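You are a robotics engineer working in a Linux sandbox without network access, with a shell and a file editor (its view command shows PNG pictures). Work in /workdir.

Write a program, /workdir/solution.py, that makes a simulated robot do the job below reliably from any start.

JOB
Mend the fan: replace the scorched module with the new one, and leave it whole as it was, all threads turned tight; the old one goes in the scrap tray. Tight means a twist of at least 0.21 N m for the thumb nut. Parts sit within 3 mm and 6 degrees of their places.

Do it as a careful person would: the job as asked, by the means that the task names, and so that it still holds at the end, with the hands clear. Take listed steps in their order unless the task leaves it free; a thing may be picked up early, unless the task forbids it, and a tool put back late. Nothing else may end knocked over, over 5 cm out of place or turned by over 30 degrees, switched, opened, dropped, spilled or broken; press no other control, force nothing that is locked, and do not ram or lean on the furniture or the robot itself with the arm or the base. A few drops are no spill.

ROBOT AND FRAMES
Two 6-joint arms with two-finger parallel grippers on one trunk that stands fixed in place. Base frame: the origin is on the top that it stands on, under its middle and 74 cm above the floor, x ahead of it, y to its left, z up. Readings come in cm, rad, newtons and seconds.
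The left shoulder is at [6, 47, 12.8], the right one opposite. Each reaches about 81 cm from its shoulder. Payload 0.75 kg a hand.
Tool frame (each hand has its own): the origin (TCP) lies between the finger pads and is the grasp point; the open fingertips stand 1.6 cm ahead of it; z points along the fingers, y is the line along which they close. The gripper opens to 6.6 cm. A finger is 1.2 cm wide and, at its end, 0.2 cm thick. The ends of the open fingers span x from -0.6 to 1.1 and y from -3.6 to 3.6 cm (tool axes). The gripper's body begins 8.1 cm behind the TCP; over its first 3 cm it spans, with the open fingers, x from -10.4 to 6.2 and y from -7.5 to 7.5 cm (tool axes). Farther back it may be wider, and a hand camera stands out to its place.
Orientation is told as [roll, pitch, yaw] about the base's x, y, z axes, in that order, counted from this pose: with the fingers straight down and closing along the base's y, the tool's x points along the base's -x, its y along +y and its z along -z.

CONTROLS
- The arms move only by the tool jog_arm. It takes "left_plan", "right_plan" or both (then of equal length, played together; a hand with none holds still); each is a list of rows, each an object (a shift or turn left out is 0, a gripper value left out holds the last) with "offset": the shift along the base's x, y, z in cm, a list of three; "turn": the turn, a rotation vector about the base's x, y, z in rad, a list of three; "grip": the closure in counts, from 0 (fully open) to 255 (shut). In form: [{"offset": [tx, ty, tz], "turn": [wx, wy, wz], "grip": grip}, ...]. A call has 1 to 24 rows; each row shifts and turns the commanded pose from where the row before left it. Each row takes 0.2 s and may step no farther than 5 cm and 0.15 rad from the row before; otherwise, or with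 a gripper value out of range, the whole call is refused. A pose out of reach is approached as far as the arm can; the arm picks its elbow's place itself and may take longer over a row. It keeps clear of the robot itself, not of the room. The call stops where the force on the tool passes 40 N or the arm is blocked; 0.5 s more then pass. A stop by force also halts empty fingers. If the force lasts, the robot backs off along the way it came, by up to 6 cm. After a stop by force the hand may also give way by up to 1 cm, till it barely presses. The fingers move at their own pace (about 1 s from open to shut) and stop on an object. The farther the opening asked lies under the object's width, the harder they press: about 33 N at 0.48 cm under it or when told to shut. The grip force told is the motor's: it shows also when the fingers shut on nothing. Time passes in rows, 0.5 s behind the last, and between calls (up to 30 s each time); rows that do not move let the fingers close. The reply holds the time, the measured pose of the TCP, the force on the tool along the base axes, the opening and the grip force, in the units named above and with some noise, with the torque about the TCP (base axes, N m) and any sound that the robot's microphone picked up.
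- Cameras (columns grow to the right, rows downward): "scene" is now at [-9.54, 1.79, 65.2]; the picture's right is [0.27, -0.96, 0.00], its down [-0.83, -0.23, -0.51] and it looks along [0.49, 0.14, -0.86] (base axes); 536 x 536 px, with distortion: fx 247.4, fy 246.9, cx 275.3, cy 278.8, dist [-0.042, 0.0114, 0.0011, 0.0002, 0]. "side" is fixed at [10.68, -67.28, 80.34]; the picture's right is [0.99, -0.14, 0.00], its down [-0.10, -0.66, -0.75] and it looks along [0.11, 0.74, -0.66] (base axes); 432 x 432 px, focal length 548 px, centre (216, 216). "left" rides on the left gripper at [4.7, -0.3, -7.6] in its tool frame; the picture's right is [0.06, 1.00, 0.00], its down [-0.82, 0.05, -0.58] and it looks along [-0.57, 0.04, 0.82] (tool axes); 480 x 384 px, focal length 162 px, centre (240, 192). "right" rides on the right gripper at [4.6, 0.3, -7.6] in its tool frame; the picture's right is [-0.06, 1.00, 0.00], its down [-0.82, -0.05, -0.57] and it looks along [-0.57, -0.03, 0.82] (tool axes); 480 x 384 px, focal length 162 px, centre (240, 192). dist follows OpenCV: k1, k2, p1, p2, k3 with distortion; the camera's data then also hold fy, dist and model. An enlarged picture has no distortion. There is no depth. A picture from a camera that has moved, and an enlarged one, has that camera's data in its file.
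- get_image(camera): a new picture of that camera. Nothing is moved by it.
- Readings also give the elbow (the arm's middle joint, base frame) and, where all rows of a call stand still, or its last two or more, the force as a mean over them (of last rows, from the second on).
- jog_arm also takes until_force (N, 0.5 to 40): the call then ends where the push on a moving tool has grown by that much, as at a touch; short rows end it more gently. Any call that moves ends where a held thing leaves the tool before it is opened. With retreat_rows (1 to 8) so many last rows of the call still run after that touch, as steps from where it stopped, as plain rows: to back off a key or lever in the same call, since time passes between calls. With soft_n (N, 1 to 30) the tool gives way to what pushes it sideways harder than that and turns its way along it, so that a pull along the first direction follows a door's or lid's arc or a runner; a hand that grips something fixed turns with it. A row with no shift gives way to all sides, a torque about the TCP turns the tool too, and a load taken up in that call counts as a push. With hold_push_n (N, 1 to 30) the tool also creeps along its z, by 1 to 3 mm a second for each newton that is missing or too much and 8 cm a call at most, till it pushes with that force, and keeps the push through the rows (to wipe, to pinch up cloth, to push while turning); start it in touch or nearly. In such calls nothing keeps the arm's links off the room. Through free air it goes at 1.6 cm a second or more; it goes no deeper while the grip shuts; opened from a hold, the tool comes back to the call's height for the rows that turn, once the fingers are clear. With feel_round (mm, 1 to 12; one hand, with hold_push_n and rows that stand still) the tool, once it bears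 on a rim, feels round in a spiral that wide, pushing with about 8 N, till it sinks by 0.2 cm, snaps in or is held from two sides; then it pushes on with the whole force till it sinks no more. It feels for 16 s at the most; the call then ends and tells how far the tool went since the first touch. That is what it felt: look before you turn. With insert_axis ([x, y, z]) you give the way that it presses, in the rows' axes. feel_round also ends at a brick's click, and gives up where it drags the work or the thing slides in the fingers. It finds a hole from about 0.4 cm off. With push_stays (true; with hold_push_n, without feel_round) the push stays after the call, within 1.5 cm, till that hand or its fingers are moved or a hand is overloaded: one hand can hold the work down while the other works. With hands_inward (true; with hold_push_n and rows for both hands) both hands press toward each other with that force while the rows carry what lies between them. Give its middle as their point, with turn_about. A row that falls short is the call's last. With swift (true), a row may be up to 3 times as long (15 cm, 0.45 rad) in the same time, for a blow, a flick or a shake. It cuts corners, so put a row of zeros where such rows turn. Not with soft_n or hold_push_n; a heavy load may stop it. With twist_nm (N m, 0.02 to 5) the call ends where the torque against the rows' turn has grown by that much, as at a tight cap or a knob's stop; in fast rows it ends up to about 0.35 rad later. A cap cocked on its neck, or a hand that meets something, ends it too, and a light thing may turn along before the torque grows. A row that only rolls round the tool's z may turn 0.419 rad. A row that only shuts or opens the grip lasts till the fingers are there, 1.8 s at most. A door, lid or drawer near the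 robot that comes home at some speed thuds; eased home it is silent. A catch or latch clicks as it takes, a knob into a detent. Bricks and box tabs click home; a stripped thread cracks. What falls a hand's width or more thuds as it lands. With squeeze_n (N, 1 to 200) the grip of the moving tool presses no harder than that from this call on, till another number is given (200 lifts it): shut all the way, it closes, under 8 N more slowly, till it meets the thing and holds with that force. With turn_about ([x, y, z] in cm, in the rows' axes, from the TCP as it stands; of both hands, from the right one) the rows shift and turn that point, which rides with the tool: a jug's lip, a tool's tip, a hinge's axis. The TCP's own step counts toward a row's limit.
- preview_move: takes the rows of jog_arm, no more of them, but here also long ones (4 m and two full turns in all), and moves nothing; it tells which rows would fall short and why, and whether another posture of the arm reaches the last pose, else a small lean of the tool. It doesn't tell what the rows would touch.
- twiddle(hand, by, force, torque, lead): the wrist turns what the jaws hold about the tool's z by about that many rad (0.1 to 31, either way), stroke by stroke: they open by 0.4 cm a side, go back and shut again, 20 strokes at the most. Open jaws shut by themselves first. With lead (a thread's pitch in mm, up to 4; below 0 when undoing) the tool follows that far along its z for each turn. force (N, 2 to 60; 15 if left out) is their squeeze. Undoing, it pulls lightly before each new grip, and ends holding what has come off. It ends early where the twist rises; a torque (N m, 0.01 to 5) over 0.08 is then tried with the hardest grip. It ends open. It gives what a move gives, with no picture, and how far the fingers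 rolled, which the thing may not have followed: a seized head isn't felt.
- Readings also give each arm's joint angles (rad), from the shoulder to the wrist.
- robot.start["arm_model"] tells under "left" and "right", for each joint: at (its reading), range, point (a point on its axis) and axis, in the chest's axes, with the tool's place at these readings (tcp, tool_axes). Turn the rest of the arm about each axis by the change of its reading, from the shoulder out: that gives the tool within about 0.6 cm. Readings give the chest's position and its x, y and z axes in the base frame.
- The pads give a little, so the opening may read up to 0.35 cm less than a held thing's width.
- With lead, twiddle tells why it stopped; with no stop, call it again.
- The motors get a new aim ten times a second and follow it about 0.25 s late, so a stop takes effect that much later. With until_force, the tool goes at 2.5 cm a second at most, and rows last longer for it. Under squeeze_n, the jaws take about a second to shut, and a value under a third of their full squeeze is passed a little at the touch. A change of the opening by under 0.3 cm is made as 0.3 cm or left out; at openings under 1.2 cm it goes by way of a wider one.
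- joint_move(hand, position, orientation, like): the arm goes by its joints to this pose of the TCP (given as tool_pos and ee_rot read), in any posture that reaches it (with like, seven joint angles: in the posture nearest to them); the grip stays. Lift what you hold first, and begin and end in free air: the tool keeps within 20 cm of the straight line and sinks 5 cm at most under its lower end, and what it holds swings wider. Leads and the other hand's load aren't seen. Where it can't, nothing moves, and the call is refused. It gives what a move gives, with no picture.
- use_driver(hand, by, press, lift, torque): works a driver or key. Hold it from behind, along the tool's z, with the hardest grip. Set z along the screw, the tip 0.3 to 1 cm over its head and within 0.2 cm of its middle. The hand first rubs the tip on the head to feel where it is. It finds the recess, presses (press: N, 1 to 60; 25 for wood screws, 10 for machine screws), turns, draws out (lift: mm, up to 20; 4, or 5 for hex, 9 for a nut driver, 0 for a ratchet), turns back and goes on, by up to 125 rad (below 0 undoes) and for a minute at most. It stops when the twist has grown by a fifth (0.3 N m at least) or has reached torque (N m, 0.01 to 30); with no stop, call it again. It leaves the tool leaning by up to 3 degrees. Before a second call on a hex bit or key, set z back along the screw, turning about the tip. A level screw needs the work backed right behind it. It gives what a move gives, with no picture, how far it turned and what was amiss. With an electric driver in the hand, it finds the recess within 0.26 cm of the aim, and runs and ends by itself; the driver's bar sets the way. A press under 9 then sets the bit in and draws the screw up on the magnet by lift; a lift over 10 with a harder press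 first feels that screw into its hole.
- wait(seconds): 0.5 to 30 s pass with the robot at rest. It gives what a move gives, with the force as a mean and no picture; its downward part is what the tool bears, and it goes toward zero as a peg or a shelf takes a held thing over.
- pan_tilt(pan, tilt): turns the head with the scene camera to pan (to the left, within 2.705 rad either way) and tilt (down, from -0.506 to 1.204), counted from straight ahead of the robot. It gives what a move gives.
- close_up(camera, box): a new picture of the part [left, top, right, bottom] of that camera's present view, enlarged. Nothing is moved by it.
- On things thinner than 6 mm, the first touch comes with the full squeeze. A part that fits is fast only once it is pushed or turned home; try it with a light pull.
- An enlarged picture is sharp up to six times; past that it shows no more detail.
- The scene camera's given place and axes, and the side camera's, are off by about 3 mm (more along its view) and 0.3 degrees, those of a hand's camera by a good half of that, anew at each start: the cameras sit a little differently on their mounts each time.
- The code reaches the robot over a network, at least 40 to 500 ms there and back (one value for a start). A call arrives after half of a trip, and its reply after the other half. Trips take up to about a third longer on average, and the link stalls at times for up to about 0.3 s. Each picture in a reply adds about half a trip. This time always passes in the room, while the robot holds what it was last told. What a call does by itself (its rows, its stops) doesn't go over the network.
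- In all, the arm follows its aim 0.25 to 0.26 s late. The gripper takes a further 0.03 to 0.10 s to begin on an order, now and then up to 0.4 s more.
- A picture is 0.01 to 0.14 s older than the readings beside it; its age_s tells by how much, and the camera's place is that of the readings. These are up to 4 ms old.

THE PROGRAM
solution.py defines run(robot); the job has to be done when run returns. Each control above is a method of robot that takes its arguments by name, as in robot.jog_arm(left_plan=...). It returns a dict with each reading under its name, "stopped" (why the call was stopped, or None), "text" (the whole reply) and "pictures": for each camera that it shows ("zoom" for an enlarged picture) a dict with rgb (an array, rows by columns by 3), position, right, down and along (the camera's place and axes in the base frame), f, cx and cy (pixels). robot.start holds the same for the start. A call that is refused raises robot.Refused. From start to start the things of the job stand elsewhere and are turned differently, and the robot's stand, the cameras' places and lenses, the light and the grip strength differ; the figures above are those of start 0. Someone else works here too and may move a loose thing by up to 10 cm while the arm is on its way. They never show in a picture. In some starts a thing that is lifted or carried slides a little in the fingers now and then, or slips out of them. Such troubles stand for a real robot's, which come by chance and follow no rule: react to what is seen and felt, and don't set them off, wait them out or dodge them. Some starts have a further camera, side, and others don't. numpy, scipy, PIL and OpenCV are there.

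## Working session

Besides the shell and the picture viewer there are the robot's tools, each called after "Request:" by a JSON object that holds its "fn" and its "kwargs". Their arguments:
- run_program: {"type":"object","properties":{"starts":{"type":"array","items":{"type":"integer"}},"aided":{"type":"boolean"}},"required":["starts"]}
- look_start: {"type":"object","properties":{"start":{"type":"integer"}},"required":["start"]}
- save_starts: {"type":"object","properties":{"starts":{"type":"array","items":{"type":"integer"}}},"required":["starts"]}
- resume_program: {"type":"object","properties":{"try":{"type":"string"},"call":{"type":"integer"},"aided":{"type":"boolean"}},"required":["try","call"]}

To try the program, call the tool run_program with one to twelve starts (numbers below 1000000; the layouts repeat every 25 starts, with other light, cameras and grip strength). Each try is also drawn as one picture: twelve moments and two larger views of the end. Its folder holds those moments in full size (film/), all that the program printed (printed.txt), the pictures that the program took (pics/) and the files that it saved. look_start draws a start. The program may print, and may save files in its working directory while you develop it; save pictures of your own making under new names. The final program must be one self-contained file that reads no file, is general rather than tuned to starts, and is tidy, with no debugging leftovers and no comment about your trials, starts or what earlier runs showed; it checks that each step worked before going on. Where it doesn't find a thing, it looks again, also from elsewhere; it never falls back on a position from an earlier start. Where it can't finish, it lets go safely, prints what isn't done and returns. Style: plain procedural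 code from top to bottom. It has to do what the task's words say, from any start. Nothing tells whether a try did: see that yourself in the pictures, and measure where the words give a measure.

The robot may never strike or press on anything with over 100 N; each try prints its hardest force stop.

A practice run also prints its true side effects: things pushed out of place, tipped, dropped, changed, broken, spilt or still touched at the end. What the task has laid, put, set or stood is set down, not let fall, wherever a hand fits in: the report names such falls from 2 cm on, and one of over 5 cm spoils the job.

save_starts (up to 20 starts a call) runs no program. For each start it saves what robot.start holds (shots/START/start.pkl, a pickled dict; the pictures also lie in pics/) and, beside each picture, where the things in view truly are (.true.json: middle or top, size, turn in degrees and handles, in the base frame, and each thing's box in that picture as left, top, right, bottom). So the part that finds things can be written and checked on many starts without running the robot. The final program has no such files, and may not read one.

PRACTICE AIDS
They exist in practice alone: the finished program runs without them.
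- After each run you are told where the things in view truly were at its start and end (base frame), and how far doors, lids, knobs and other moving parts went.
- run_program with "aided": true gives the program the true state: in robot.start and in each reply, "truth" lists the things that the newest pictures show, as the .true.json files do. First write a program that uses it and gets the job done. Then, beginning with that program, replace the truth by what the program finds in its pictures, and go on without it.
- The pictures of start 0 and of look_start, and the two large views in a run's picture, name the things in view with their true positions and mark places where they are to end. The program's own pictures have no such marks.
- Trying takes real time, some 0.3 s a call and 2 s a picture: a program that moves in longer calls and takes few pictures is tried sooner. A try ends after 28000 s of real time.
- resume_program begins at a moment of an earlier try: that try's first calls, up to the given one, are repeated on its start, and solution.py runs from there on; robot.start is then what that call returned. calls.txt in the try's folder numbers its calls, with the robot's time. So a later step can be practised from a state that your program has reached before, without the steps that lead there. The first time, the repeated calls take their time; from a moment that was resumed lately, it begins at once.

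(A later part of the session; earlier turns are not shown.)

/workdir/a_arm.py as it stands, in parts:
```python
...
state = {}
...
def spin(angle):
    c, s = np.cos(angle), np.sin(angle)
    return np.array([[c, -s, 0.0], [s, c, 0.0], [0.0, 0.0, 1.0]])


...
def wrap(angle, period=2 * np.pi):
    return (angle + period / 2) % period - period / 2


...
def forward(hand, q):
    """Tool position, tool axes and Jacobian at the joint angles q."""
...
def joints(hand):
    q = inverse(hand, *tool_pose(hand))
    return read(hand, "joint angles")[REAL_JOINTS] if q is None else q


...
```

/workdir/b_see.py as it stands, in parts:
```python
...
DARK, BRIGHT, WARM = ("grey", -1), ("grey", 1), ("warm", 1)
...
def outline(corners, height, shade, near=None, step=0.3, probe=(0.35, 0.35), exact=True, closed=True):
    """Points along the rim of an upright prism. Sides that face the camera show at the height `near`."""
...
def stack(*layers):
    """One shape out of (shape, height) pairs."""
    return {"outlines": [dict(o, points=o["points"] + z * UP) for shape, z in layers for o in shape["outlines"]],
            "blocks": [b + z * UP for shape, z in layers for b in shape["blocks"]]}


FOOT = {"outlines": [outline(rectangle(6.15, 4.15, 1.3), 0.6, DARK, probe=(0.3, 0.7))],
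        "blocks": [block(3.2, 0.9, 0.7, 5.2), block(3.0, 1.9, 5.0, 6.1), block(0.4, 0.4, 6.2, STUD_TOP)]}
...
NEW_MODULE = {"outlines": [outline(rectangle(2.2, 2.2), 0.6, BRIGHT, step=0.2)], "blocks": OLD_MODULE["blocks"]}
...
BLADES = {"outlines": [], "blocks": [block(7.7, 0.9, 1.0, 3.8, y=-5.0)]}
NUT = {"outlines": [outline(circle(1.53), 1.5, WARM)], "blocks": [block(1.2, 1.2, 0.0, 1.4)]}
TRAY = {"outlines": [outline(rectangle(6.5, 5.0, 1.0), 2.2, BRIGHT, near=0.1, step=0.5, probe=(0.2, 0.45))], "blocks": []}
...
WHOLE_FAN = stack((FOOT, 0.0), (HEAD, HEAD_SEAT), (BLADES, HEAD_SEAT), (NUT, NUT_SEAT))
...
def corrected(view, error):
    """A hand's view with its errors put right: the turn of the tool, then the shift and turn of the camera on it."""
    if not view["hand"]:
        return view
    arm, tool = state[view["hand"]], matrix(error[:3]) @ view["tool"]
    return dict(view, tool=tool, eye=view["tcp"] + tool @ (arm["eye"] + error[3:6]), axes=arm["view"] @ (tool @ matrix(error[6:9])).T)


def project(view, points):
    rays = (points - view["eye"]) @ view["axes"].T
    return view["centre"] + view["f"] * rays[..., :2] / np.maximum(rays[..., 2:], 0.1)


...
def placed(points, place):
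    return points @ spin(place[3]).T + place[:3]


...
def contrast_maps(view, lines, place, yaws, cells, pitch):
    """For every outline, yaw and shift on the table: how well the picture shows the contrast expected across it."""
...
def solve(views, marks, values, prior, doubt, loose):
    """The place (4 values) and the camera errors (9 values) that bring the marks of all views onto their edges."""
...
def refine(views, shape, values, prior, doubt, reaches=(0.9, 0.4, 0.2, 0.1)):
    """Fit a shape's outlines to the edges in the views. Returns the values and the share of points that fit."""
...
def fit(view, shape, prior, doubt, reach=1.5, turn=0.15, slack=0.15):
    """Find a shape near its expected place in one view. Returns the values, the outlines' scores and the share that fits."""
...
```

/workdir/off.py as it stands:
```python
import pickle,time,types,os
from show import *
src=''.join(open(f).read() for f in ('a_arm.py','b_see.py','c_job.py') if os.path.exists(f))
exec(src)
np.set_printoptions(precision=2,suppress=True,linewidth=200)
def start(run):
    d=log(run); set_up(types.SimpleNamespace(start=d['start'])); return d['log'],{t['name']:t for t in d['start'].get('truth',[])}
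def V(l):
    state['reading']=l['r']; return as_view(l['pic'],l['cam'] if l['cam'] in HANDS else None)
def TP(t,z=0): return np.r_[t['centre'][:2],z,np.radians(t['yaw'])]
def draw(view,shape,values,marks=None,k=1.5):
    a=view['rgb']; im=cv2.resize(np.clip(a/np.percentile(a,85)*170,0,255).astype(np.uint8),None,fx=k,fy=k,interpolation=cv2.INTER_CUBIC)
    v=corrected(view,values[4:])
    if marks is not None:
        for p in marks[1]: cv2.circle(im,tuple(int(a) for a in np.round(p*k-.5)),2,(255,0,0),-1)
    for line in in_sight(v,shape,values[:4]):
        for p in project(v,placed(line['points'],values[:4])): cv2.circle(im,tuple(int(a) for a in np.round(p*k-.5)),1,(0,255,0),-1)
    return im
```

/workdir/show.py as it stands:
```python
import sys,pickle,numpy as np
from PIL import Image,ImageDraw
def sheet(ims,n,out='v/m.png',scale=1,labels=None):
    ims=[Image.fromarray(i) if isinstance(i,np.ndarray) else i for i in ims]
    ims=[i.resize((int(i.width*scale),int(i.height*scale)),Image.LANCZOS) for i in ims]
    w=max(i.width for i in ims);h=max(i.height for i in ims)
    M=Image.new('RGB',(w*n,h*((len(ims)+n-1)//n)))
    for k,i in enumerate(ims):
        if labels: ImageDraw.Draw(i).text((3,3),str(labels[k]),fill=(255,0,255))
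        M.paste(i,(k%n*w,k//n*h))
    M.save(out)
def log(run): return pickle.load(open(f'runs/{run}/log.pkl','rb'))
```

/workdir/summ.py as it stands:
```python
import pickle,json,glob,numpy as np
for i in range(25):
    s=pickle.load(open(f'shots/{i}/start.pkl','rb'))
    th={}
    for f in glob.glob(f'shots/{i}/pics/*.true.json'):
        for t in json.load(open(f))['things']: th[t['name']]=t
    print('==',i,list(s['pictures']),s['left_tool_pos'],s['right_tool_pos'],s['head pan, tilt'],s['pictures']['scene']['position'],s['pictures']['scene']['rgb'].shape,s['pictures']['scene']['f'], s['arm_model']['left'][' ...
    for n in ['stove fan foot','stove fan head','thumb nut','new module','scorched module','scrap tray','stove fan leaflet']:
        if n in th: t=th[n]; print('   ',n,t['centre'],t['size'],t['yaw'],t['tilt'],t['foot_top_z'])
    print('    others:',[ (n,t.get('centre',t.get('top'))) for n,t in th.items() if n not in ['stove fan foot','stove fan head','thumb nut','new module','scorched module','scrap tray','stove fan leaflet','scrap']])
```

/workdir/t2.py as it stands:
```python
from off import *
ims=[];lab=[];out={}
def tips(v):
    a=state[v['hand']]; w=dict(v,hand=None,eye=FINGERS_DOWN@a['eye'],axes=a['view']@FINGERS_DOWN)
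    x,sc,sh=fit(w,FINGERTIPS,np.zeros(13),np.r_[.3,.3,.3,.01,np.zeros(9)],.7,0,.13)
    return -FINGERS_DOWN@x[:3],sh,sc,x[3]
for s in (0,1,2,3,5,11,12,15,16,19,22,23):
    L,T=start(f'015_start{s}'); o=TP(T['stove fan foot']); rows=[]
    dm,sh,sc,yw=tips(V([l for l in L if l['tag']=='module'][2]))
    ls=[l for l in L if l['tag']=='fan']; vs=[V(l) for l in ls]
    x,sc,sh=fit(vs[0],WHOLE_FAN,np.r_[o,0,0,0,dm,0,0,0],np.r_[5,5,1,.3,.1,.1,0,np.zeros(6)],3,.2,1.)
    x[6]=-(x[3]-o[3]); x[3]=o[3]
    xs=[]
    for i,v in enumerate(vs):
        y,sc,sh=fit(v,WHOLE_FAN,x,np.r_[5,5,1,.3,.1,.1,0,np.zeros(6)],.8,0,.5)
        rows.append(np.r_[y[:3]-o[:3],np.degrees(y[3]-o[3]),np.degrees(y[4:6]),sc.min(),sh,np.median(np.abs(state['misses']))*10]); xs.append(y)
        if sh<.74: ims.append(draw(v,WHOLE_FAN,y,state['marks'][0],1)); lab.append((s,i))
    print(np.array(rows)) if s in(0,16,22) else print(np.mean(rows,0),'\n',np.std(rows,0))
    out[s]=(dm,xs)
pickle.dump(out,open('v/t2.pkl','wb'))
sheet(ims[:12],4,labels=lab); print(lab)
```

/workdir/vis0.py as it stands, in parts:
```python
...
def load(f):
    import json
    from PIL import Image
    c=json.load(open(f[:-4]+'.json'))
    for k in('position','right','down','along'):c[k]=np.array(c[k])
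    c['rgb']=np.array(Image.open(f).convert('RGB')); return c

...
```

View /workdir/v/m.png

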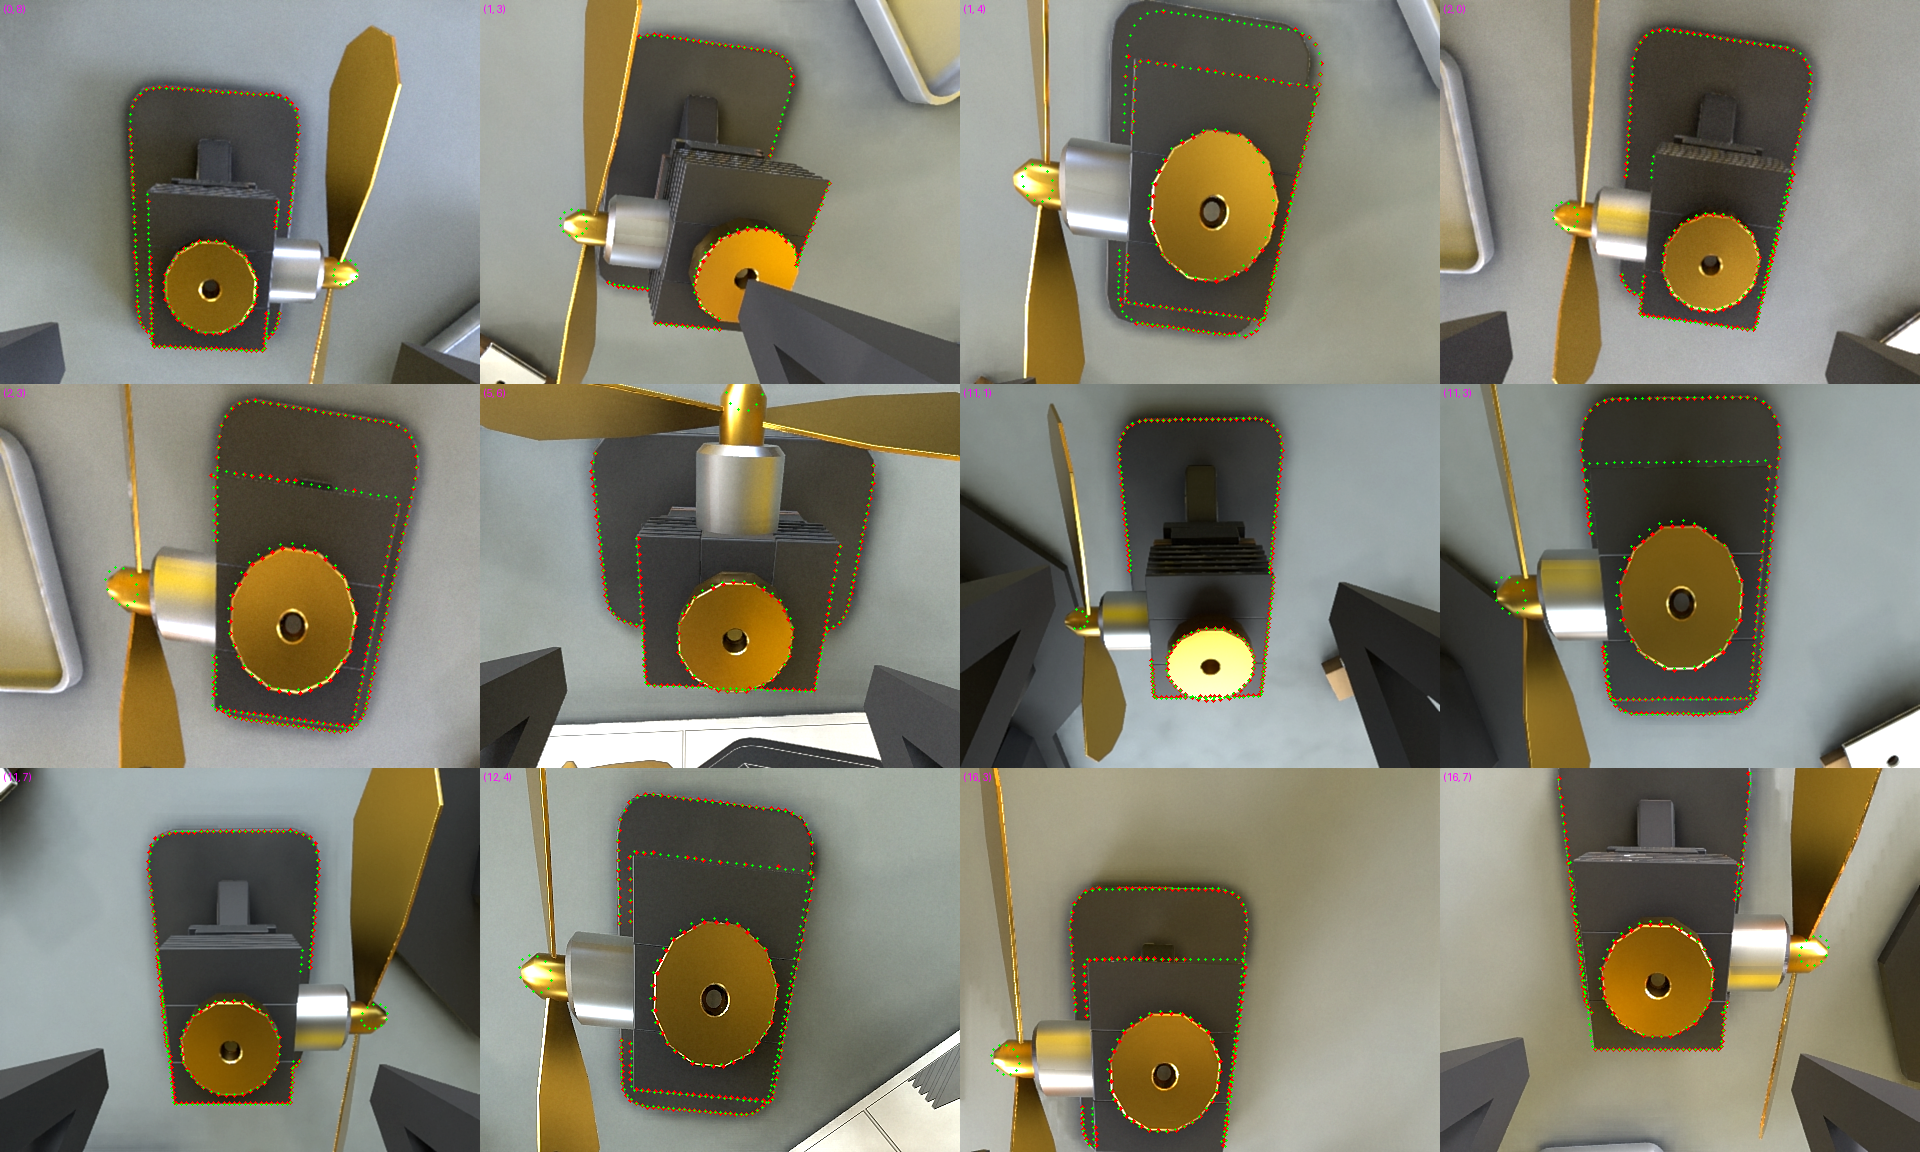

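```bash
cd /workdir && cat > t3.py <<'E'
from off import *
out=pickle.load(open('v/t2.pkl','rb')); D=[]
for s,(dm,xs) in out.items():
    L,T=start(f'015_start{s}'); vs=[V(l) for l in L if l['tag']=='fan']
    for i,(v,x) in enumerate(zip(vs,xs)):
        x,sh=refine([v],WHOLE_FAN,x,x,np.r_[5,5,1,.3,.1,.1,0,np.zeros(6)],(.2,.15))
        if sh>.68 and (s,i) not in[(1,4)]:
            P,px,ac=state['marks'][0]; D.append((s,i,{k:v[k] for k in v if k not in('rgb','grey','warm')},x,P,px,ac,dict(state['left'])))
def geo(P,d):
    P=P.copy(); pl=P[:,2]<1; nu=P[:,2]>12; he=~pl&~nu
    P[pl]=P[pl]*[1+d[0]/6.15,1+d[1]/4.15,1]+[0,0,d[2]]
    P[he]=P[he]*[1+d[3]/2.7,1+d[4]/2.2,1]
    P[nu]=P[nu]*[1+d[5]/1.53,1+d[5]/1.53,1]+[0,0,d[6]]
    return P
def res(e,y,d):
    s,i,v,x,P,px,ac,arm=e; state['left']=arm
    return ((project(corrected(v,y[4:]),placed(geo(P,d),y[:4]))-px)*ac).sum(1)
# gauss newton: per view xyz,yaw ; per start Q, dr (views 0,5,6,7,8) ; others own Q
S=sorted(out); n=7+5*len(S)+6*len(D); X=np.zeros(n)
Q0={s:np.median([e[3][4:6] for e in D if e[0]==s],0) for s in S}
for it in range(6):
    H=np.zeros((n,n)); g=np.zeros(n); rr=[]
    for k,e in enumerate(D):
        si=7+5*S.index(e[0]); vi=7+5*len(S)+6*k; idx=np.r_[0:7,si:si+5,vi:vi+6]
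        def f(z):
            y=e[3].copy(); y[:4]+=z[12:16]; y[4:6]=Q0[e[0]]+z[7:9]+z[16:18]; y[10:13]=z[9:12]; return res(e,y,z[:7])
        z=X[idx]; r=f(z); J=np.array([(f(z+1e-5*np.eye(18)[j])-r)/1e-5 for j in range(18)]).T
        w=1/(1+(r/(.1 if it<2 else .025))**2)/.05**2
        H[np.ix_(idx,idx)]+=J.T@(w[:,None]*J); g[idx]+=J.T@(w*r); rr.append(r)
    sd=np.r_[.2,.2,.01,.002,.1,.1,.3,np.tile([1,1,.004,.004,.004],len(S)),np.concatenate([[1,1,1,1]+[{0:.002,8:.002,5:.0005,6:.0005,7:.0005}.get(e[1],.02)]*2 for e in D])]
    X-=np.linalg.solve(H+np.diag(sd**-2.),g+X/sd**2); print(X[:7]*10,np.median(np.abs(np.concatenate(rr)))*10)
print('Q,dr deg'); print(np.degrees(X[7:7+5*len(S)].reshape(-1,5)+np.c_[[Q0[s] for s in S],np.zeros((len(S),3))]))
Y=X[7+5*len(S):].reshape(-1,6)
for s in S[:12]:
    L,T=start(f'015_start{s}'); o=TP(T['stove fan foot'])
    print(s,' | '.join(f"{e[1]}:"+' '.join(f'{a*10:.1f}' for a in (e[3][:3]+y[:3]-o[:3])) for e,y in zip(D,Y) if e[0]==s and e[1] in(0,5,6,7,8)))
# residual by outline & direction relative to eye
import collections; B=collections.defaultdict(list)
for e,r in zip(D,rr):
    P=e[4]; eye=spin(-e[3][3])@(e[2]['eye']-e[3][:3]); c=(P[:,:2]@eye[:2])/np.linalg.norm(P[:,:2],axis=1)/np.linalg.norm(eye[:2])
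    for p,a,b in zip(P,c,r): B[round(p[2]),int(np.round(a*2))].append(b*10)
for k in sorted(B): print(k,len(B[k]),np.percentile(B[k],[10,50,90]))
E
python t3.py
```

```text
[ 0.45  0.11 -0.04 -0.01 -0.1   0.02  0.85] 0.3465745966617746
[ 0.5   0.12 -0.04 -0.01 -0.11  0.03  0.92] 0.11627111065185036
[ 0.55  0.12 -0.   -0.   -0.11  0.06  0.89] 0.11062005739099733
[ 0.58  0.13 -0.01 -0.   -0.11  0.07  0.87] 0.09752573125574009
[ 0.59  0.13 -0.01 -0.   -0.11  0.07  0.86] 0.09372998196856919
[ 0.6   0.14 -0.01 -0.   -0.11  0.08  0.86] 0.0918144937039534
Q,dr deg
[[-2.37  2.61  0.11  0.11  0.  ]
 [-0.23  0.13  0.18  0.06 -0.  ]
 [ 2.71  0.89 -0.07  0.19  0.  ]
 [ 0.04 -2.06 -0.11 -0.13 -0.  ]
 [-0.86  0.36 -0.05  0.02  0.01]
 [ 0.02  1.36  0.04  0.27  0.  ]
 [ 0.08 -0.41  0.23 -0.1  -0.  ]
 [-0.09  0.29  0.08  0.25  0.  ]
 [ 2.53 -3.16 -0.14  0.09  0.  ]
 [ 0.56  0.55  0.02  0.06 -0.  ]
 [ 1.45 -3.97  0.03  0.16 -0.01]
 [ 3.58 -2.99  0.14  0.17 -0.  ]]
0 0:4.3 1.7 0.1 | 5:4.3 1.6 0.5 | 6:4.5 1.3 0.7 | 7:4.5 2.2 0.2 | 8:4.8 2.4 -0.6
1 0:2.3 1.7 0.1 | 5:1.9 1.6 0.3 | 6:2.9 1.9 0.6 | 7:2.6 2.5 0.3 | 8:3.0 2.7 -0.3
2 0:-4.6 -8.9 0.2 | 5:-4.8 -8.7 0.5 | 6:-4.4 -9.2 -0.7 | 7:-4.6 -8.2 0.8 | 8:-4.7 -7.9 0.3
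3 0:-1.7 4.0 0.9 | 5:-1.5 3.8 1.6 | 6:-0.0 3.9 2.0 | 7:-0.0 5.3 1.5 | 8:0.0 5.7 1.0
5 0:2.6 2.4 0.0 | 5:2.5 2.4 0.7 | 6:3.2 2.5 0.6 | 7:3.1 3.4 0.1 | 8:3.1 3.3 -0.1
11 0:2.2 -2.4 -0.7 | 5:1.7 -2.2 -0.9 | 6:1.6 -2.5 -2.3 | 8:0.7 -2.3 -1.4
12 0:-1.4 -0.7 -0.4 | 5:-0.8 -0.2 0.4 | 6:-0.5 0.1 0.5 | 7:-0.5 1.3 -0.2 | 8:-0.7 1.1 -0.5
15 0:-0.3 0.4 0.4 | 5:-0.2 -0.2 0.9 | 6:-0.2 -0.4 -0.1 | 7:-0.4 0.1 0.4 | 8:-0.5 0.3 0.2
16 0:-14.1 -5.4 -0.4 | 5:-13.5 -5.0 0.0 | 6:-12.4 -5.1 -0.1 | 7:-13.0 -4.3 1.4
19 0:-0.5 -0.8 1.8 | 5:-1.6 -1.6 2.0 | 7:-0.6 -1.3 2.1 | 8:-0.3 -0.8 3.0
22 0:-9.1 0.5 0.1 | 5:-8.7 0.6 0.6 | 6:-8.3 0.1 1.5 | 7:-7.5 1.1 0.4
23 0:-14.9 -5.8 -1.5 | 5:-13.9 -5.9 -0.5 | 6:-13.8 -6.4 -0.1 | 7:-13.1 -6.3 -0.5 | 8:-14.1 -6.4 -0.7
(1, -2) 488 [-0.4  -0.01  0.38]
(1, -1) 1162 [-0.28 -0.01  0.17]
(1, 0) 1334 [-0.25  0.01  0.16]
(1, 1) 2017 [-0.18  0.01  0.16]
(1, 2) 2483 [-0.18 -0.    0.15]
(11, -2) 1844 [-0.14 -0.    0.12]
(11, -1) 1507 [-0.2  -0.03  0.15]
(11, 0) 702 [-0.46  0.01  0.19]
(11, 1) 821 [-0.72  0.04  0.19]
(11, 2) 260 [-0.88  0.05  0.26]
(13, -2) 727 [-0.28 -0.01  0.21]
(13, -1) 614 [-0.29 -0.    0.24]
(13, 0) 553 [-0.28  0.02  0.28]
(13, 1) 655 [-0.3  -0.01  0.28]
(13, 2) 824 [-0.24  0.04  0.25]
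```

```bash
cd /workdir && sed -i 's/rectangle(6.15, 4.15, 1.3), 0.6/rectangle(6.2, 4.17, 1.3), 0.6/; s/circle(1.53), 1.5, WARM/circle(1.535), 1.58, WARM/' b_see.py && python t2.py >/dev/null && cat > t4.py <<'E'
from off import *
out=pickle.load(open('v/t2.pkl','rb')); ims=[];lab=[]
def axes(l):
    state['reading']=l['r']; return forward('left',joints('left'))[2][3:,3:], joints('left')
for s,(dm,xs) in out.items():
    L,T=start(f'015_start{s}'); x0=np.median([xs[i] for i in (0,5,6,7)],0); o=TP(T['new module'],1.4)
    A0,q0=axes([l for l in L if l['tag']=='fan'][5])
    ls=[l for l in L if l['tag']=='module']; A1,q1=axes(ls[2])
    R=spin(q1[0]-q0[0]); 
    print(s,'Qfan',np.degrees(x0[4:7]),'arm-plane',np.degrees(R@x0[4:7]),'wrist',np.degrees(A1@np.linalg.solve(A0,x0[4:7])),'dq1 %.0f'%np.degrees(q1[0]-q0[0]),'a4z',A0[2,0].round(2),A1[2,0].round(2),'d',np.degrees(np.linalg.solve(A0,x0[4:7])))
    for i,l in enumerate(ls[:3]):
        v=V(l); p=np.r_[o,x0[4:]]
        y,sc,sh=fit(v,NEW_MODULE,p,np.r_[5,5,1,.3,np.zeros(9)],3,.2,0)
        z,sh2=refine([v],NEW_MODULE,y,y,np.r_[5,5,1,.3,.1,.1,np.zeros(7)],(.2,.1))
        if i: print('    ',y[:3]-o[:3],np.degrees(y[3]-o[3]).round(1),sc,round(sh,2),'free',np.degrees(z[4:6]),z[:3]-o[:3],round(sh2,2))
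E
python t4.py
```

```text
0 Qfan [-2.42  2.71 -0.04] arm-plane [-3.45  1.16 -0.04] wrist [-0.7   3.24  0.95] dq1 30 a4z 0.17 0.44 d [ 3.69 -0.12 -0.67]
     [ 0.49 -0.42  0.64] -1.5 [0.98] 1.0 free [-0.19  3.73] [ 0.34 -0.05  0.54] 1.0
     [ 0.3  -0.34  0.57] -2.0 [0.98] 1.0 free [-0.14  3.49] [ 0.27 -0.17  0.49] 1.0
1 Qfan [-0.29  0.27  2.99] arm-plane [-0.36  0.16  2.99] wrist [-0.17  0.3   3.07] dq1 19 a4z 0.21 0.44 d [ 0.34 -0.17  2.92]
     [0.2  0.13 0.39] 0.0 [0.97] 1.0 free [0.36 0.69] [0.13 0.23 0.36] 1.0
     [0.17 0.1  0.38] -0.0 [0.98] 1.0 free [0.4  0.76] [0.14 0.15 0.35] 1.0
2 Qfan [2.76 0.81 3.09] arm-plane [2.22 1.84 3.09] wrist [ 2.86 -0.29  2.91] dq1 23 a4z 0.2 0.47 d [-0.67  2.8   3.24]
     [-0.99 -0.96  0.36] 0.3 [0.98] 1.0 free [ 1.99 -0.4 ] [-0.79 -1.08  0.3 ] 1.0
     [-0.82 -0.98  0.36] 0.4 [0.98] 1.0 free [ 2.04 -0.41] [-0.74 -1.02  0.3 ] 1.0
3 Qfan [ 0.05 -2.01  1.97] arm-plane [ 0.36 -1.98  1.97] wrist [-0.24 -1.81  1.46] dq1 9 a4z 0.21 0.46 d [-2.04 -0.26  2.4 ]
     [-0.01  0.56  0.52] 0.6 [0.97] 1.0 free [ 0.32 -1.53] [-0.09  0.6   0.51] 1.0
     [-0.    0.48  0.51] 0.8 [0.98] 1.0 free [ 0.3  -1.51] [-0.03  0.5   0.5 ] 1.0
5 Qfan [-0.92  0.4  -1.7 ] arm-plane [-1.    0.11 -1.7 ] wrist [-0.76  0.57 -1.47] dq1 17 a4z 0.14 0.48 d [ 0.66 -0.77 -1.79]
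     [0.34 0.23 0.25] -0.1 [0.98] 1.0 free [-1.07 -0.03] [0.41 0.21 0.24] 1.0
     [0.31 0.24 0.2 ] -0.2 [0.98] 1.0 free [-1.36 -0.1 ] [0.35 0.21 0.18] 1.0
11 Qfan [ 0.1   1.28 -4.35] arm-plane [-0.44  1.21 -4.35] wrist [ 0.59  0.94 -3.84] dq1 24 a4z 0.14 0.55 d [ 1.24  0.43 -4.53]
     [-0.   -0.24 -0.06] -1.4 [0.96] 1.0 free [0.19 1.41] [-0.03 -0.22 -0.05] 1.0
     [-0.01 -0.19 -0.04] -1.7 [0.97] 1.0 free [0.03 0.75] [ 0.03 -0.2  -0.06] 1.0
12 Qfan [-0.04 -0.34  1.45] arm-plane [ 0.12 -0.32  1.45] wrist [-0.22 -0.26  1.37] dq1 28 a4z 0.17 0.44 d [-0.26 -0.24  1.49]
     [-0.06  0.16  0.08] 0.7 [0.97] 1.0 free [0.05 0.16] [-0.15  0.17  0.07] 1.0
     [-0.04  0.14  0.1 ] 0.8 [0.97] 1.0 free [0.17 0.27] [-0.08  0.15  0.07] 1.0
15 Qfan [ 0.05  0.28 -2.45] arm-plane [-0.05  0.28 -2.45] wrist [ 0.17  0.23 -2.38] dq1 21 a4z 0.13 0.42 d [ 0.24  0.18 -2.48]
     [-0.13 -0.03  0.35] -0.4 [1.] 1.0 free [-0.39  0.05] [-0.09 -0.1   0.33] 1.0
     [-0.14 -0.07  0.31] -0.4 [1.] 1.0 free [-0.53 -0.12] [-0.11 -0.11  0.29] 1.0
16 Qfan [ 2.52 -3.2  -2.25] arm-plane [ 3.56 -1.98 -2.25] wrist [ 1.18 -3.46 -3.48] dq1 23 a4z 0.2 0.53 d [-3.77  1.76 -1.48]
     [-1.34  0.07  0.17] 1.0 [0.96] 1.0 free [ 0.92 -3.64] [-1.28 -0.19  0.11] 1.0
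     [-1.14 -0.09  0.13] 1.6 [0.97] 0.98 free [ 1.11 -3.24] [-1.15 -0.19  0.09] 1.0
19 Qfan [0.63 0.49 1.28] arm-plane [0.48 0.64 1.28] wrist [0.75 0.29 1.37] dq1 15 a4z 0.06 0.46 d [0.24 0.77 1.26]
     [-0.1  -0.31  0.46] -0.3 [0.98] 1.0 free [1.54 1.32] [-0.24 -0.17  0.42] 1.0
     [-0.16 -0.29  0.46] -0.4 [0.98] 1.0 free [1.69 1.11] [-0.19 -0.22  0.41] 1.0
22 Qfan [ 1.51 -3.88  2.37] arm-plane [ 1.67 -3.82  2.37] wrist [ 1.33 -3.81  1.85] dq1 2 a4z 0.21 0.34 d [-4.22  0.61  3.27]
     [-0.54  0.23  0.43] 1.3 [0.99] 1.0 free [ 1.49 -3.57] [-0.59  0.22  0.42] 1.0
     [-0.51  0.18  0.42] 1.9 [0.99] 1.0 free [ 1.52 -3.25] [-0.55  0.18  0.4 ] 1.0
23 Qfan [ 3.75 -2.92  0.55] arm-plane [ 4.27 -2.08  0.55] wrist [ 3.03 -3.22 -0.54] dq1 12 a4z 0.22 0.47 d [-4.09  2.58  1.41]
     [-1.32 -0.26  0.16] 1.3 [0.97] 1.0 free [ 2.77 -2.99] [-1.31 -0.43  0.17] 1.0
     [-1.09 -0.37  0.16] 1.9 [0.98] 1.0 free [ 2.68 -2.53] [-1.12 -0.46  0.17] 1.0
```

```bash
cd /workdir && cat > t5.py <<'E'
from off import *
ims=[];lab=[]
for s in (0,3,5,11,16,22):
    L,T=start(f'015_start{s}'); ls=[l for l in L if l['tag']=='scene']
    ims.append(ls[1]['pic']['rgb']); lab.append((s,ls[1]['pic']['rgb'].shape,round(ls[1]['pic']['f'])))
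sheet(ims,3,labels=lab)
E
python t5.py; python summ.py | cut -c1-200 | head -30
```

```text
== 0 ['scene', 'right', 'left', 'side'] [30.77, 38.74, 33.11] [29.33, -41.1, 32.51] [0.271, 1.042] [-9.54  1.79 65.2 ] (536, 536, 3) 247.4 [6.0, 47.0, -4.8] [6.0, -47.0, -4.8]
    stove fan foot [30.6, 17.6, 6.1] [12.4, 8.4, 12.2] -104.0 0 [0.0, 12.2]
    stove fan head [28.9, 18.0, 9.0] [15.2, 7.9, 4.5] -104.0 0 [6.8, 11.3]
    thumb nut [30.6, 17.6, 12.0] [3.0, 3.0, 1.6] -104.0 0 [11.2, 12.8]
    new module [13.4, 6.2, 1.7] [4.4, 4.4, 0.6] -118.0 0 [1.4, 2.0]
    scrap tray [13.3, 28.8, 1.1] [13.0, 10.0, 2.2] -146.0 0 [0.0, 2.2]
    stove fan leaflet [36.7, -8.6, 13.3] [42.0, 19.3, 26.5] -134.0 0 [0.0, 26.5]
    others: [('left curio cabinet left door', [50.7, -62.7, 26.0]), ('green swivel arm', [49.1, 42.1, 1.2]), ('blue swivel arm', [55.5, 48.4, 1.2]), ('tower knob', [48.7, 61.0, 1.2])]
== 1 ['scene', 'right', 'left', 'side'] [28.54, 30.64, 32.49] [29.32, -41.12, 32.45] [0.763, 1.026] [-11.08   4.69  65.3 ] (536, 536, 3) 268.6 [6.0, 47.0, -4.8] [6.0, -47.0, -4.8]
    stove fan foot [16.2, 19.7, 6.1] [12.4, 8.4, 12.2] -87.0 0 [0.0, 12.2]
    stove fan head [14.5, 19.6, 9.0] [15.2, 7.9, 4.5] -87.0 0 [6.8, 11.3]
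    thumb nut [16.2, 19.7, 12.0] [3.0, 3.0, 1.6] -87.0 0 [11.2, 12.8]
    new module [7.0, 5.5, 1.7] [4.4, 4.4, 0.6] -121.0 0 [1.4, 2.0]
    scorched module [16.2, 19.7, 6.5] [4.4, 4.4, 0.6] -87.0 0 [6.2, 6.8]
    scrap tray [26.2, 32.9, 1.1] [13.0, 10.0, 2.2] -125.0 0 [0.0, 2.2]
    stove fan leaflet [38.5, 0.3, 13.3] [42.0, 19.3, 26.5] -136.0 0 [0.0, 26.5]
    others: [('left curio cabinet left door', [50.7, -62.7, 26.0]), ('green swivel arm', [49.1, 42.1, 1.2])]
== 2 ['scene', 'right', 'left', 'side'] [33.08, 47.42, 28.83] [29.34, -41.12, 32.45] [0.342, 1.196] [-10.7    1.89  64.24] (536, 536, 3) 248.4 [6.0, 47.0, -4.8] [6.0, -47.0, -4.8]
    stove fan foot [22.1, 18.0, 6.1] [12.4, 8.4, 12.2] 157.0 0 [0.0, 12.2]
    stove fan head [22.8, 19.6, 9.0] [15.2, 7.9, 4.5] 157.0 0 [6.8, 11.3]
    thumb nut [22.1, 18.0, 12.0] [3.0, 3.0, 1.6] 157.0 0 [11.2, 12.8]
    new module [10.0, 7.8, 1.7] [4.4, 4.4, 0.6] -150.0 0 [1.4, 2.0]
    scrap tray [28.2, 35.2, 1.1] [13.0, 10.0, 2.2] -108.0 0 [0.0, 2.2]
    others: [('left curio cabinet left door', [50.7, -62.7, 26.0]), ('green swivel arm', [49.1, 42.1, 1.2]), ('tower knob', [48.7, 61.0, 1.2]), ('blue swivel arm', [55.5, 48.4, 1.2]), ('dog biscuit', 
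== 3 ['scene', 'right', 'left', 'side'] [28.66, 43.34, 32.73] [29.3, -41.07, 32.47] [0.707, 1.164] [-11.55   3.8   64.42] (536, 536, 3) 292.8 [6.0, 47.0, -4.8] [6.0, -47.0, -4.8]
    stove fan foot [10.1, 20.5, 6.1] [12.4, 8.4, 12.2] -145.0 0 [0.0, 12.2]
    stove fan head [9.1, 21.9, 9.0] [15.2, 7.9, 4.5] -145.0 0 [6.8, 11.3]
    thumb nut [10.1, 20.5, 12.0] [3.0, 3.0, 1.6] -145.0 0 [11.2, 12.8]
    new module [5.9, 7.3, 1.7] [4.4, 4.4, 0.6] -119.0 0 [1.4, 2.0]
    scrap tray [23.2, 34.3, 1.1] [13.0, 10.0, 2.2] -117.0 0 [0.0, 2.2]Exception ignored on flushing sys.stdout:
BrokenPipeError: [Errno 32] Broken pipe
```

View /workdir/v/m.png

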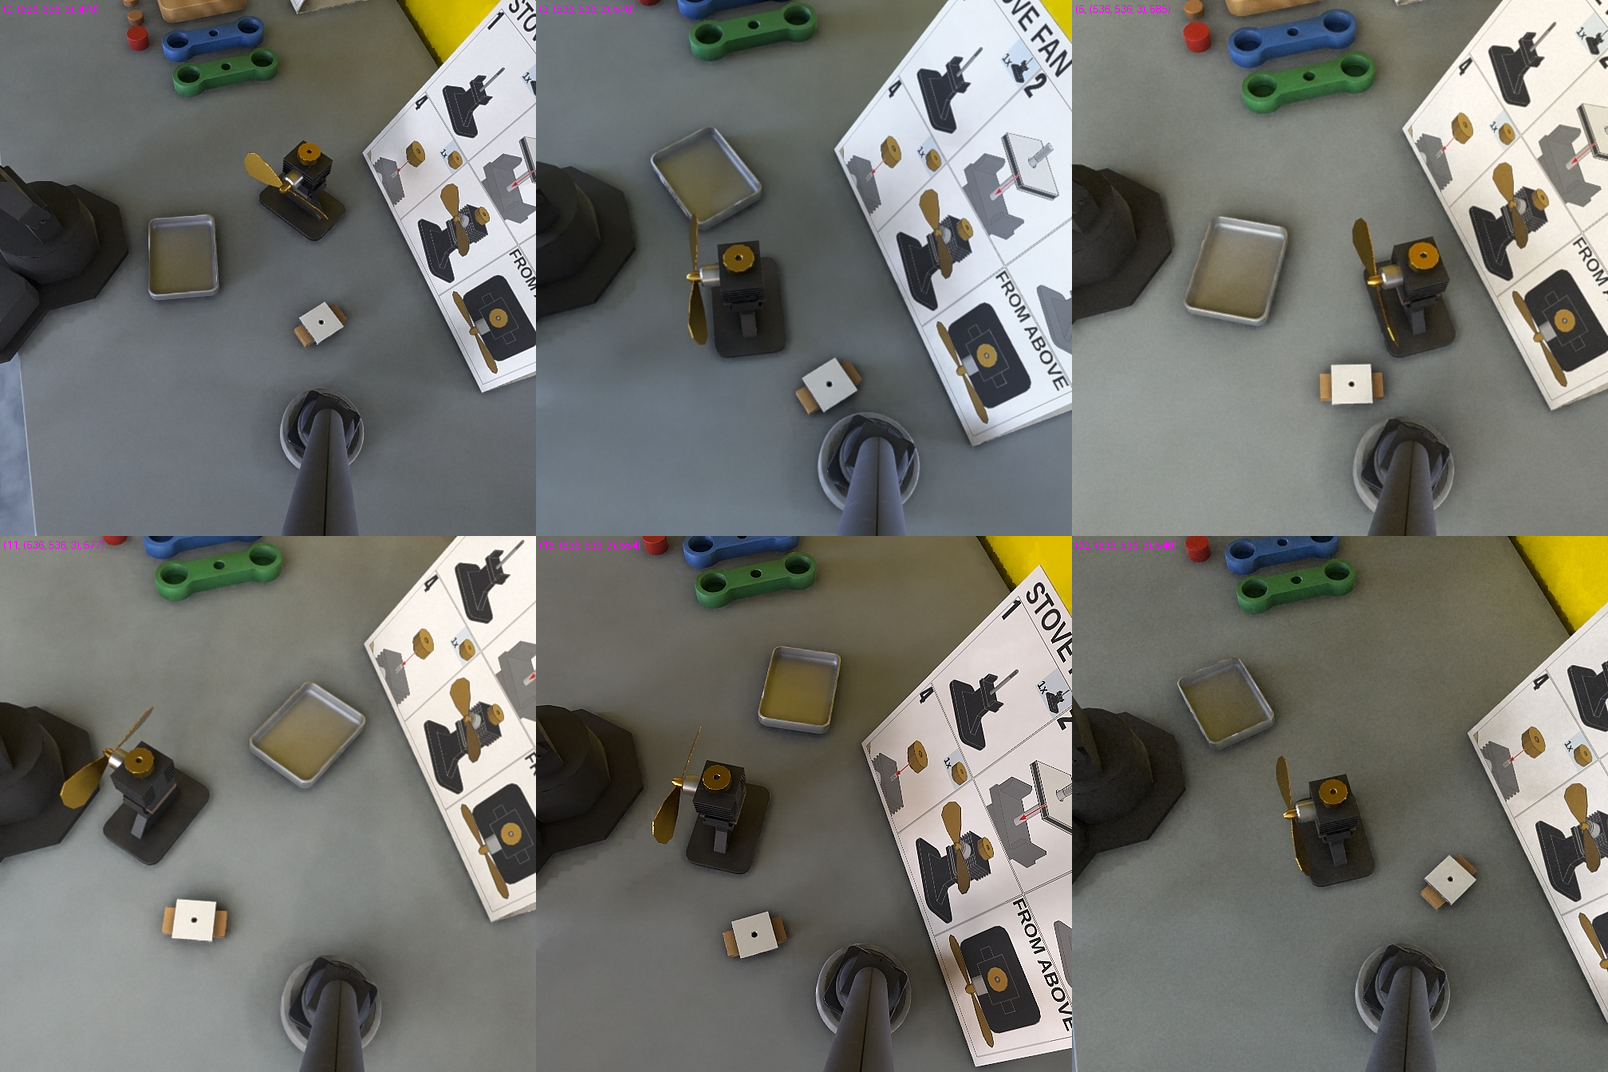

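```bash
cd /workdir && cat > t5.py <<'E'
from off import *
for s in (0,1,2,3,5,11,12,15,16,19,22,23):
    L,T=start(f'015_start{s}')
    seen={}
    for i,l in enumerate(L):
        for n,t in l['T'].items():
            if n in seen and np.abs(np.subtract(t['centre'],seen[n])).max()>.15: print(s,i,l['tag'],n,seen[n],t['centre'])
            seen[n]=t['centre']
E
python t5.py; ls runs/015_start0; cat runs/015_start0/calls.txt | head -5; grep -il "moved\|slid\|slip" runs/*/*.txt | head
```

```text
calls.txt
film
film.png
log.pkl
pics
printed.txt
solution.py
1 1.2 s pan_tilt
2 1.3 s get_image
3 1.5 s close_up
4 1.9 s close_up
5 2.0 s close_upTraceback (most recent call last):
  File "/workdir/t5.py", line 8, in <module>
    seen[n]=t['centre']
            ~^^^^^^^^^^
KeyError: 'centre'
```

```bash
cd /workdir && sed -i "s/            if n in seen/            if 'centre' not in t: continue\n            if n in seen/" t5.py && python t5.py; python - <<'E'
import pickle
for s in range(25):
    import json,glob
    T={}
    for f in glob.glob(f'/workdir/shots/{s}/pics/*.true.json'):
        d=json.load(open(f))
        for t in (d if isinstance(d,list) else d.get('things',[])): T[t['name']]=t
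    g=lambda n:(T[n].get('centre',[0,0])[:2],T[n].get('yaw')) if n in T else None
    print(s,*[g(n) for n in('stove fan foot','new module','scrap tray','stove fan leaflet')])
E
```

```text
0 ([30.6, 17.6], -104.0) ([13.4, 6.2], -118.0) ([13.3, 28.8], -146.0) ([36.7, -8.6], -134.0)
1 ([16.2, 19.7], -87.0) ([7.0, 5.5], -121.0) ([26.2, 32.9], -125.0) ([38.5, 0.3], -136.0)
2 ([22.1, 18.0], 157.0) ([10.0, 7.8], -150.0) ([28.2, 35.2], -108.0) None
3 ([10.1, 20.5], -145.0) ([5.9, 7.3], -119.0) ([23.2, 34.3], -117.0) None
4 ([32.8, 0.0], -140.0) ([32.2, -13.6], -92.0) ([28.5, 23.5], -83.0) ([60.5, 13.9], -92.0)
5 ([18.0, 7.6], -136.0) ([5.6, 8.8], -150.0) ([11.7, 27.8], -163.0) None
6 ([28.4, 11.3], -118.0) ([14.3, 11.0], -147.0) ([29.9, 35.4], -106.0) ([42.8, -0.8], -136.0)
7 ([22.8, 7.6], -165.0) ([9.3, 12.3], -145.0) ([26.3, 35.7], -137.0) ([38.4, -4.9], -134.0)
8 ([22.6, 15.4], -132.0) ([5.6, 10.9], -144.0) ([36.4, 27.6], -174.0) ([24.1, -9.0], -136.0)
9 ([25.6, 9.6], -148.0) ([7.6, 11.1], -158.0) ([20.3, 28.9], -118.0) ([36.3, -7.8], -133.0)
10 ([23.8, 13.4], -144.0) ([1.1, 11.6], -144.0) ([10.9, 23.4], 71.0) ([38.3, -0.2], -128.0)
11 ([10.9, 28.7], 174.0) ([1.2, 17.2], -155.0) ([29.6, 17.4], 169.0) None
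12 ([27.7, 14.7], -88.0) ([10.2, 6.2], -131.0) ([12.1, 28.2], -165.0) ([39.4, -1.4], -134.0)
13 ([28.3, 15.4], -117.0) ([11.2, 7.4], -117.0) ([15.4, 27.3], 92.0) ([33.3, -10.0], -134.0)
14 ([19.8, 16.3], -107.0) ([7.2, 6.9], -125.0) ([25.1, 35.0], -158.0) ([29.6, -5.9], -146.0)
15 ([23.4, 9.4], 174.0) ([8.9, 4.3], -168.0) ([23.1, 33.1], -132.0) ([33.2, -9.4], -139.0)
16 ([11.0, 24.0], -165.0) ([0.0, 13.7], -135.0) ([33.7, 25.9], -161.0) ([21.2, -6.9], -137.0)
17 ([23.1, 8.9], -136.0) ([6.0, 12.2], -157.0) ([25.3, 36.8], -111.0) ([29.9, -10.6], -133.0)
18 ([25.1, 9.1], -132.0) ([9.9, 9.2], -130.0) ([18.4, 23.9], 130.0) ([38.2, -6.1], -134.0)
19 ([22.5, 3.8], -157.0) ([9.8, 7.3], -132.0) ([13.0, 30.3], -157.0) None
20 ([23.3, 12.7], -107.0) ([4.8, 7.8], -138.0) ([20.7, 32.3], -158.0) ([27.9, -8.9], -135.0)
21 ([24.6, 9.7], -132.0) ([8.1, 9.4], -148.0) ([18.2, 29.5], 44.0) ([37.9, -6.8], -135.0)
22 ([13.5, 16.0], -137.0) ([14.9, 0.4], -109.0) ([24.4, 39.4], -122.0) ([28.7, -14.8], -135.0)
23 ([15.6, 20.1], -154.0) ([11.1, 8.3], -111.0) ([30.0, 36.8], -144.0) ([24.6, -5.5], -143.0)
24 ([22.2, 2.1], -163.0) ([10.0, 7.0], -138.0) ([27.7, 25.9], -151.0) ([38.3, -7.2], -135.0)
```

```bash
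cd /workdir && cat >> b_see.py <<'E'


def without_leaflet(view):
    """The view with every large sheet of paper blanked out, as its drawings look like the parts."""
    pale = (view["grey"] > np.median(view["grey"]) + 0.3) & (np.abs(view["warm"] - np.median(view["warm"])) < 0.15)
    size = view["f"] / view["eye"][2]
    blank = np.zeros(pale.shape, np.uint8)
    for contour in cv2.findContours(pale.astype(np.uint8), cv2.RETR_EXTERNAL, cv2.CHAIN_APPROX_SIMPLE)[0]:
        if cv2.contourArea(contour) > 170 * size ** 2:
            cv2.fillPoly(blank, [cv2.convexHull(contour)], 1)
    return dict(view, **{channel: np.where(blank, np.float32(np.nan), view[channel]) for channel in ("grey", "warm")})


def candidates(view, shape, middle, reach, count=3):
    """The likeliest places of a shape within a wide reach, at any yaw."""
    pitch = 0.3
    cells, yaws = int(reach / pitch), np.arange(0, shape["period"], 0.12)
    total = contrast_maps(view, shape["outlines"], middle, yaws, cells, pitch).mean(axis=0)
    total = np.array([cv2.blur(m, (2, 2)) for m in total])
    for _ in range(count):
        k, row, column = np.unravel_index(total.argmax(), total.shape)
        yield np.array([middle[0] + (column - cells) * pitch, middle[1] + (row - cells) * pitch, middle[2], yaws[k]]), total.max()
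        total[:, max(row - 12, 0):row + 13, max(column - 12, 0):column + 13] = -1
E
cat >> b_see.py <<'E'
REST = {"outlines": [outline(np.array([[-1.4, 2.3], [-1.4, 3.5], [1.4, 3.5], [1.4, 2.3]])[::-1] * s, 1.4, WARM, step=0.2, closed=False) for s in (1, -1)], "blocks": []}
E
cat > t5.py <<'E'
from off import *
FAN=dict(WHOLE_FAN,period=2*np.pi); MOD=dict(stack((NEW_MODULE,1.4),(REST,0.)),period=np.pi); TR=dict(TRAY,period=np.pi)
ims=[]
for s in (0,1,2,3,5,11,12,15,16,19,22,23):
    L,T=start(f'015_start{s}'); ls=[l for l in L if l['tag']=='scene']
    v=without_leaflet(V(ls[1])); ims.append((v['rgb']*np.where(np.isnan(v['grey']),.3,1)[...,None]).astype(np.uint8))
    for n,sh in(('stove fan foot',FAN),('new module',MOD),('scrap tray',TR)):
        t=time.time(); o=TP(T[n]); C=list(candidates(v,sh,np.array([18,17,0.]),30))
        print(s,n[:6],' | '.join(f"{np.hypot(*(c-o)[:2]):.1f} {np.degrees(wrap(c[3]-o[3],sh['period'])):.0f} {sc:.2f}" for c,sc in C),'%.1fs'%(time.time()-t),end='    ')
    print()
sheet(ims,4,scale=.6)
E
python t5.py
```

```text
0 stove  0.6 -2 0.77 | 7.3 -160 0.42 | 7.6 145 0.40 0.5s    0 new mo 0.1 -0 0.85 | 27.9 -84 0.50 | 28.5 21 0.43 0.2s    0 scrap  0.2 0 0.66 | 18.3 -70 0.32 | 11.2 0 0.31 0.1s    
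1 stove  0.7 -5 0.75 | 6.4 108 0.42 | 19.5 163 0.42 0.4s    1 new mo 0.2 3 0.85 | 23.1 -59 0.53 | 22.5 37 0.43 0.2s    1 scrap  0.3 0 0.66 | 4.8 0 0.35 | 20.0 -56 0.34 0.1s    
2 stove  0.8 1 0.82 | 4.9 -95 0.43 | 4.9 49 0.37 0.5s    2 new mo 0.4 4 0.87 | 24.0 -30 0.62 | 24.2 46 0.46 0.2s    2 scrap  0.5 -3 0.59 | 9.4 -3 0.38 | 5.3 -3 0.35 0.1s    
3 stove  0.4 -2 0.83 | 3.9 -50 0.43 | 15.8 -139 0.41 0.5s    3 new mo 0.1 1 0.86 | 19.8 -27 0.45 | 16.3 28 0.38 0.2s    3 scrap  0.1 -1 0.60 | 15.8 -35 0.42 | 9.8 -29 0.39 0.1s    
5 stove  0.2 -4 0.77 | 4.6 85 0.44 | 18.3 -80 0.42 0.5s    5 new mo 0.2 4 0.88 | 15.6 25 0.52 | 17.9 -52 0.38 0.2s    5 scrap  1.9 -87 0.53 | 12.0 24 0.39 | 14.6 11 0.35 0.1s    
11 stove  0.5 -2 0.82 | 7.5 -71 0.41 | 4.6 53 0.38 0.4s    11 new mo 0.4 -4 0.86 | 22.6 64 0.61 | 22.6 -4 0.60 0.2s    11 scrap  0.8 3 0.62 | 25.4 32 0.40 | 14.2 -86 0.36 0.1s    
12 stove  0.4 -4 0.75 | 7.8 -100 0.46 | 7.7 116 0.44 0.5s    12 new mo 0.4 -1 0.86 | 22.9 -49 0.60 | 25.6 47 0.46 0.2s    12 scrap  0.7 -1 0.56 | 13.3 74 0.38 | 4.2 6 0.33 0.1s    
15 stove  0.4 -2 0.86 | 24.3 -78 0.41 | 6.2 -71 0.41 0.4s    15 new mo 0.4 2 0.87 | 23.0 9 0.55 | 22.6 -12 0.39 0.2s    15 scrap  0.6 0 0.54 | 14.0 -56 0.40 | 5.1 90 0.35 0.1s    
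16 stove  0.2 -2 0.84 | 5.6 -64 0.42 | 4.9 -30 0.42 0.4s    16 new mo 0.0 3 0.85 | 21.9 -4 0.57 | 19.2 51 0.43 0.1s    16 scrap  0.7 2 0.57 | 28.1 -20 0.38 | 19.7 29 0.36 0.1s    
19 stove  0.0 -4 0.60 | 4.8 -59 0.41 | 5.0 -141 0.37 0.4s    19 new mo 0.1 0 0.88 | 17.5 -7 0.51 | 54.2 -48 0.39 0.2s    19 scrap  0.1 5 0.75 | 28.4 87 0.38 | 21.5 25 0.32 0.1s    
22 stove  0.4 4 0.80 | 5.7 11 0.47 | 4.1 80 0.41 0.5s    22 new mo 0.3 -2 0.78 | 19.3 -37 0.48 | 23.5 -71 0.38 0.2s    22 scrap  0.9 -3 0.56 | 37.6 -73 0.35 | 15.7 -10 0.34 0.1s    
23 stove  0.3 -7 0.85 | 3.6 -48 0.43 | 7.4 83 0.37 0.5s    23 new mo 0.3 -0 0.83 | 18.4 -35 0.47 | 22.9 -84 0.39 0.2s    23 scrap  0.3 -2 0.44 | 15.6 -15 0.40 | 20.6 81 0.40 0.1s    
```

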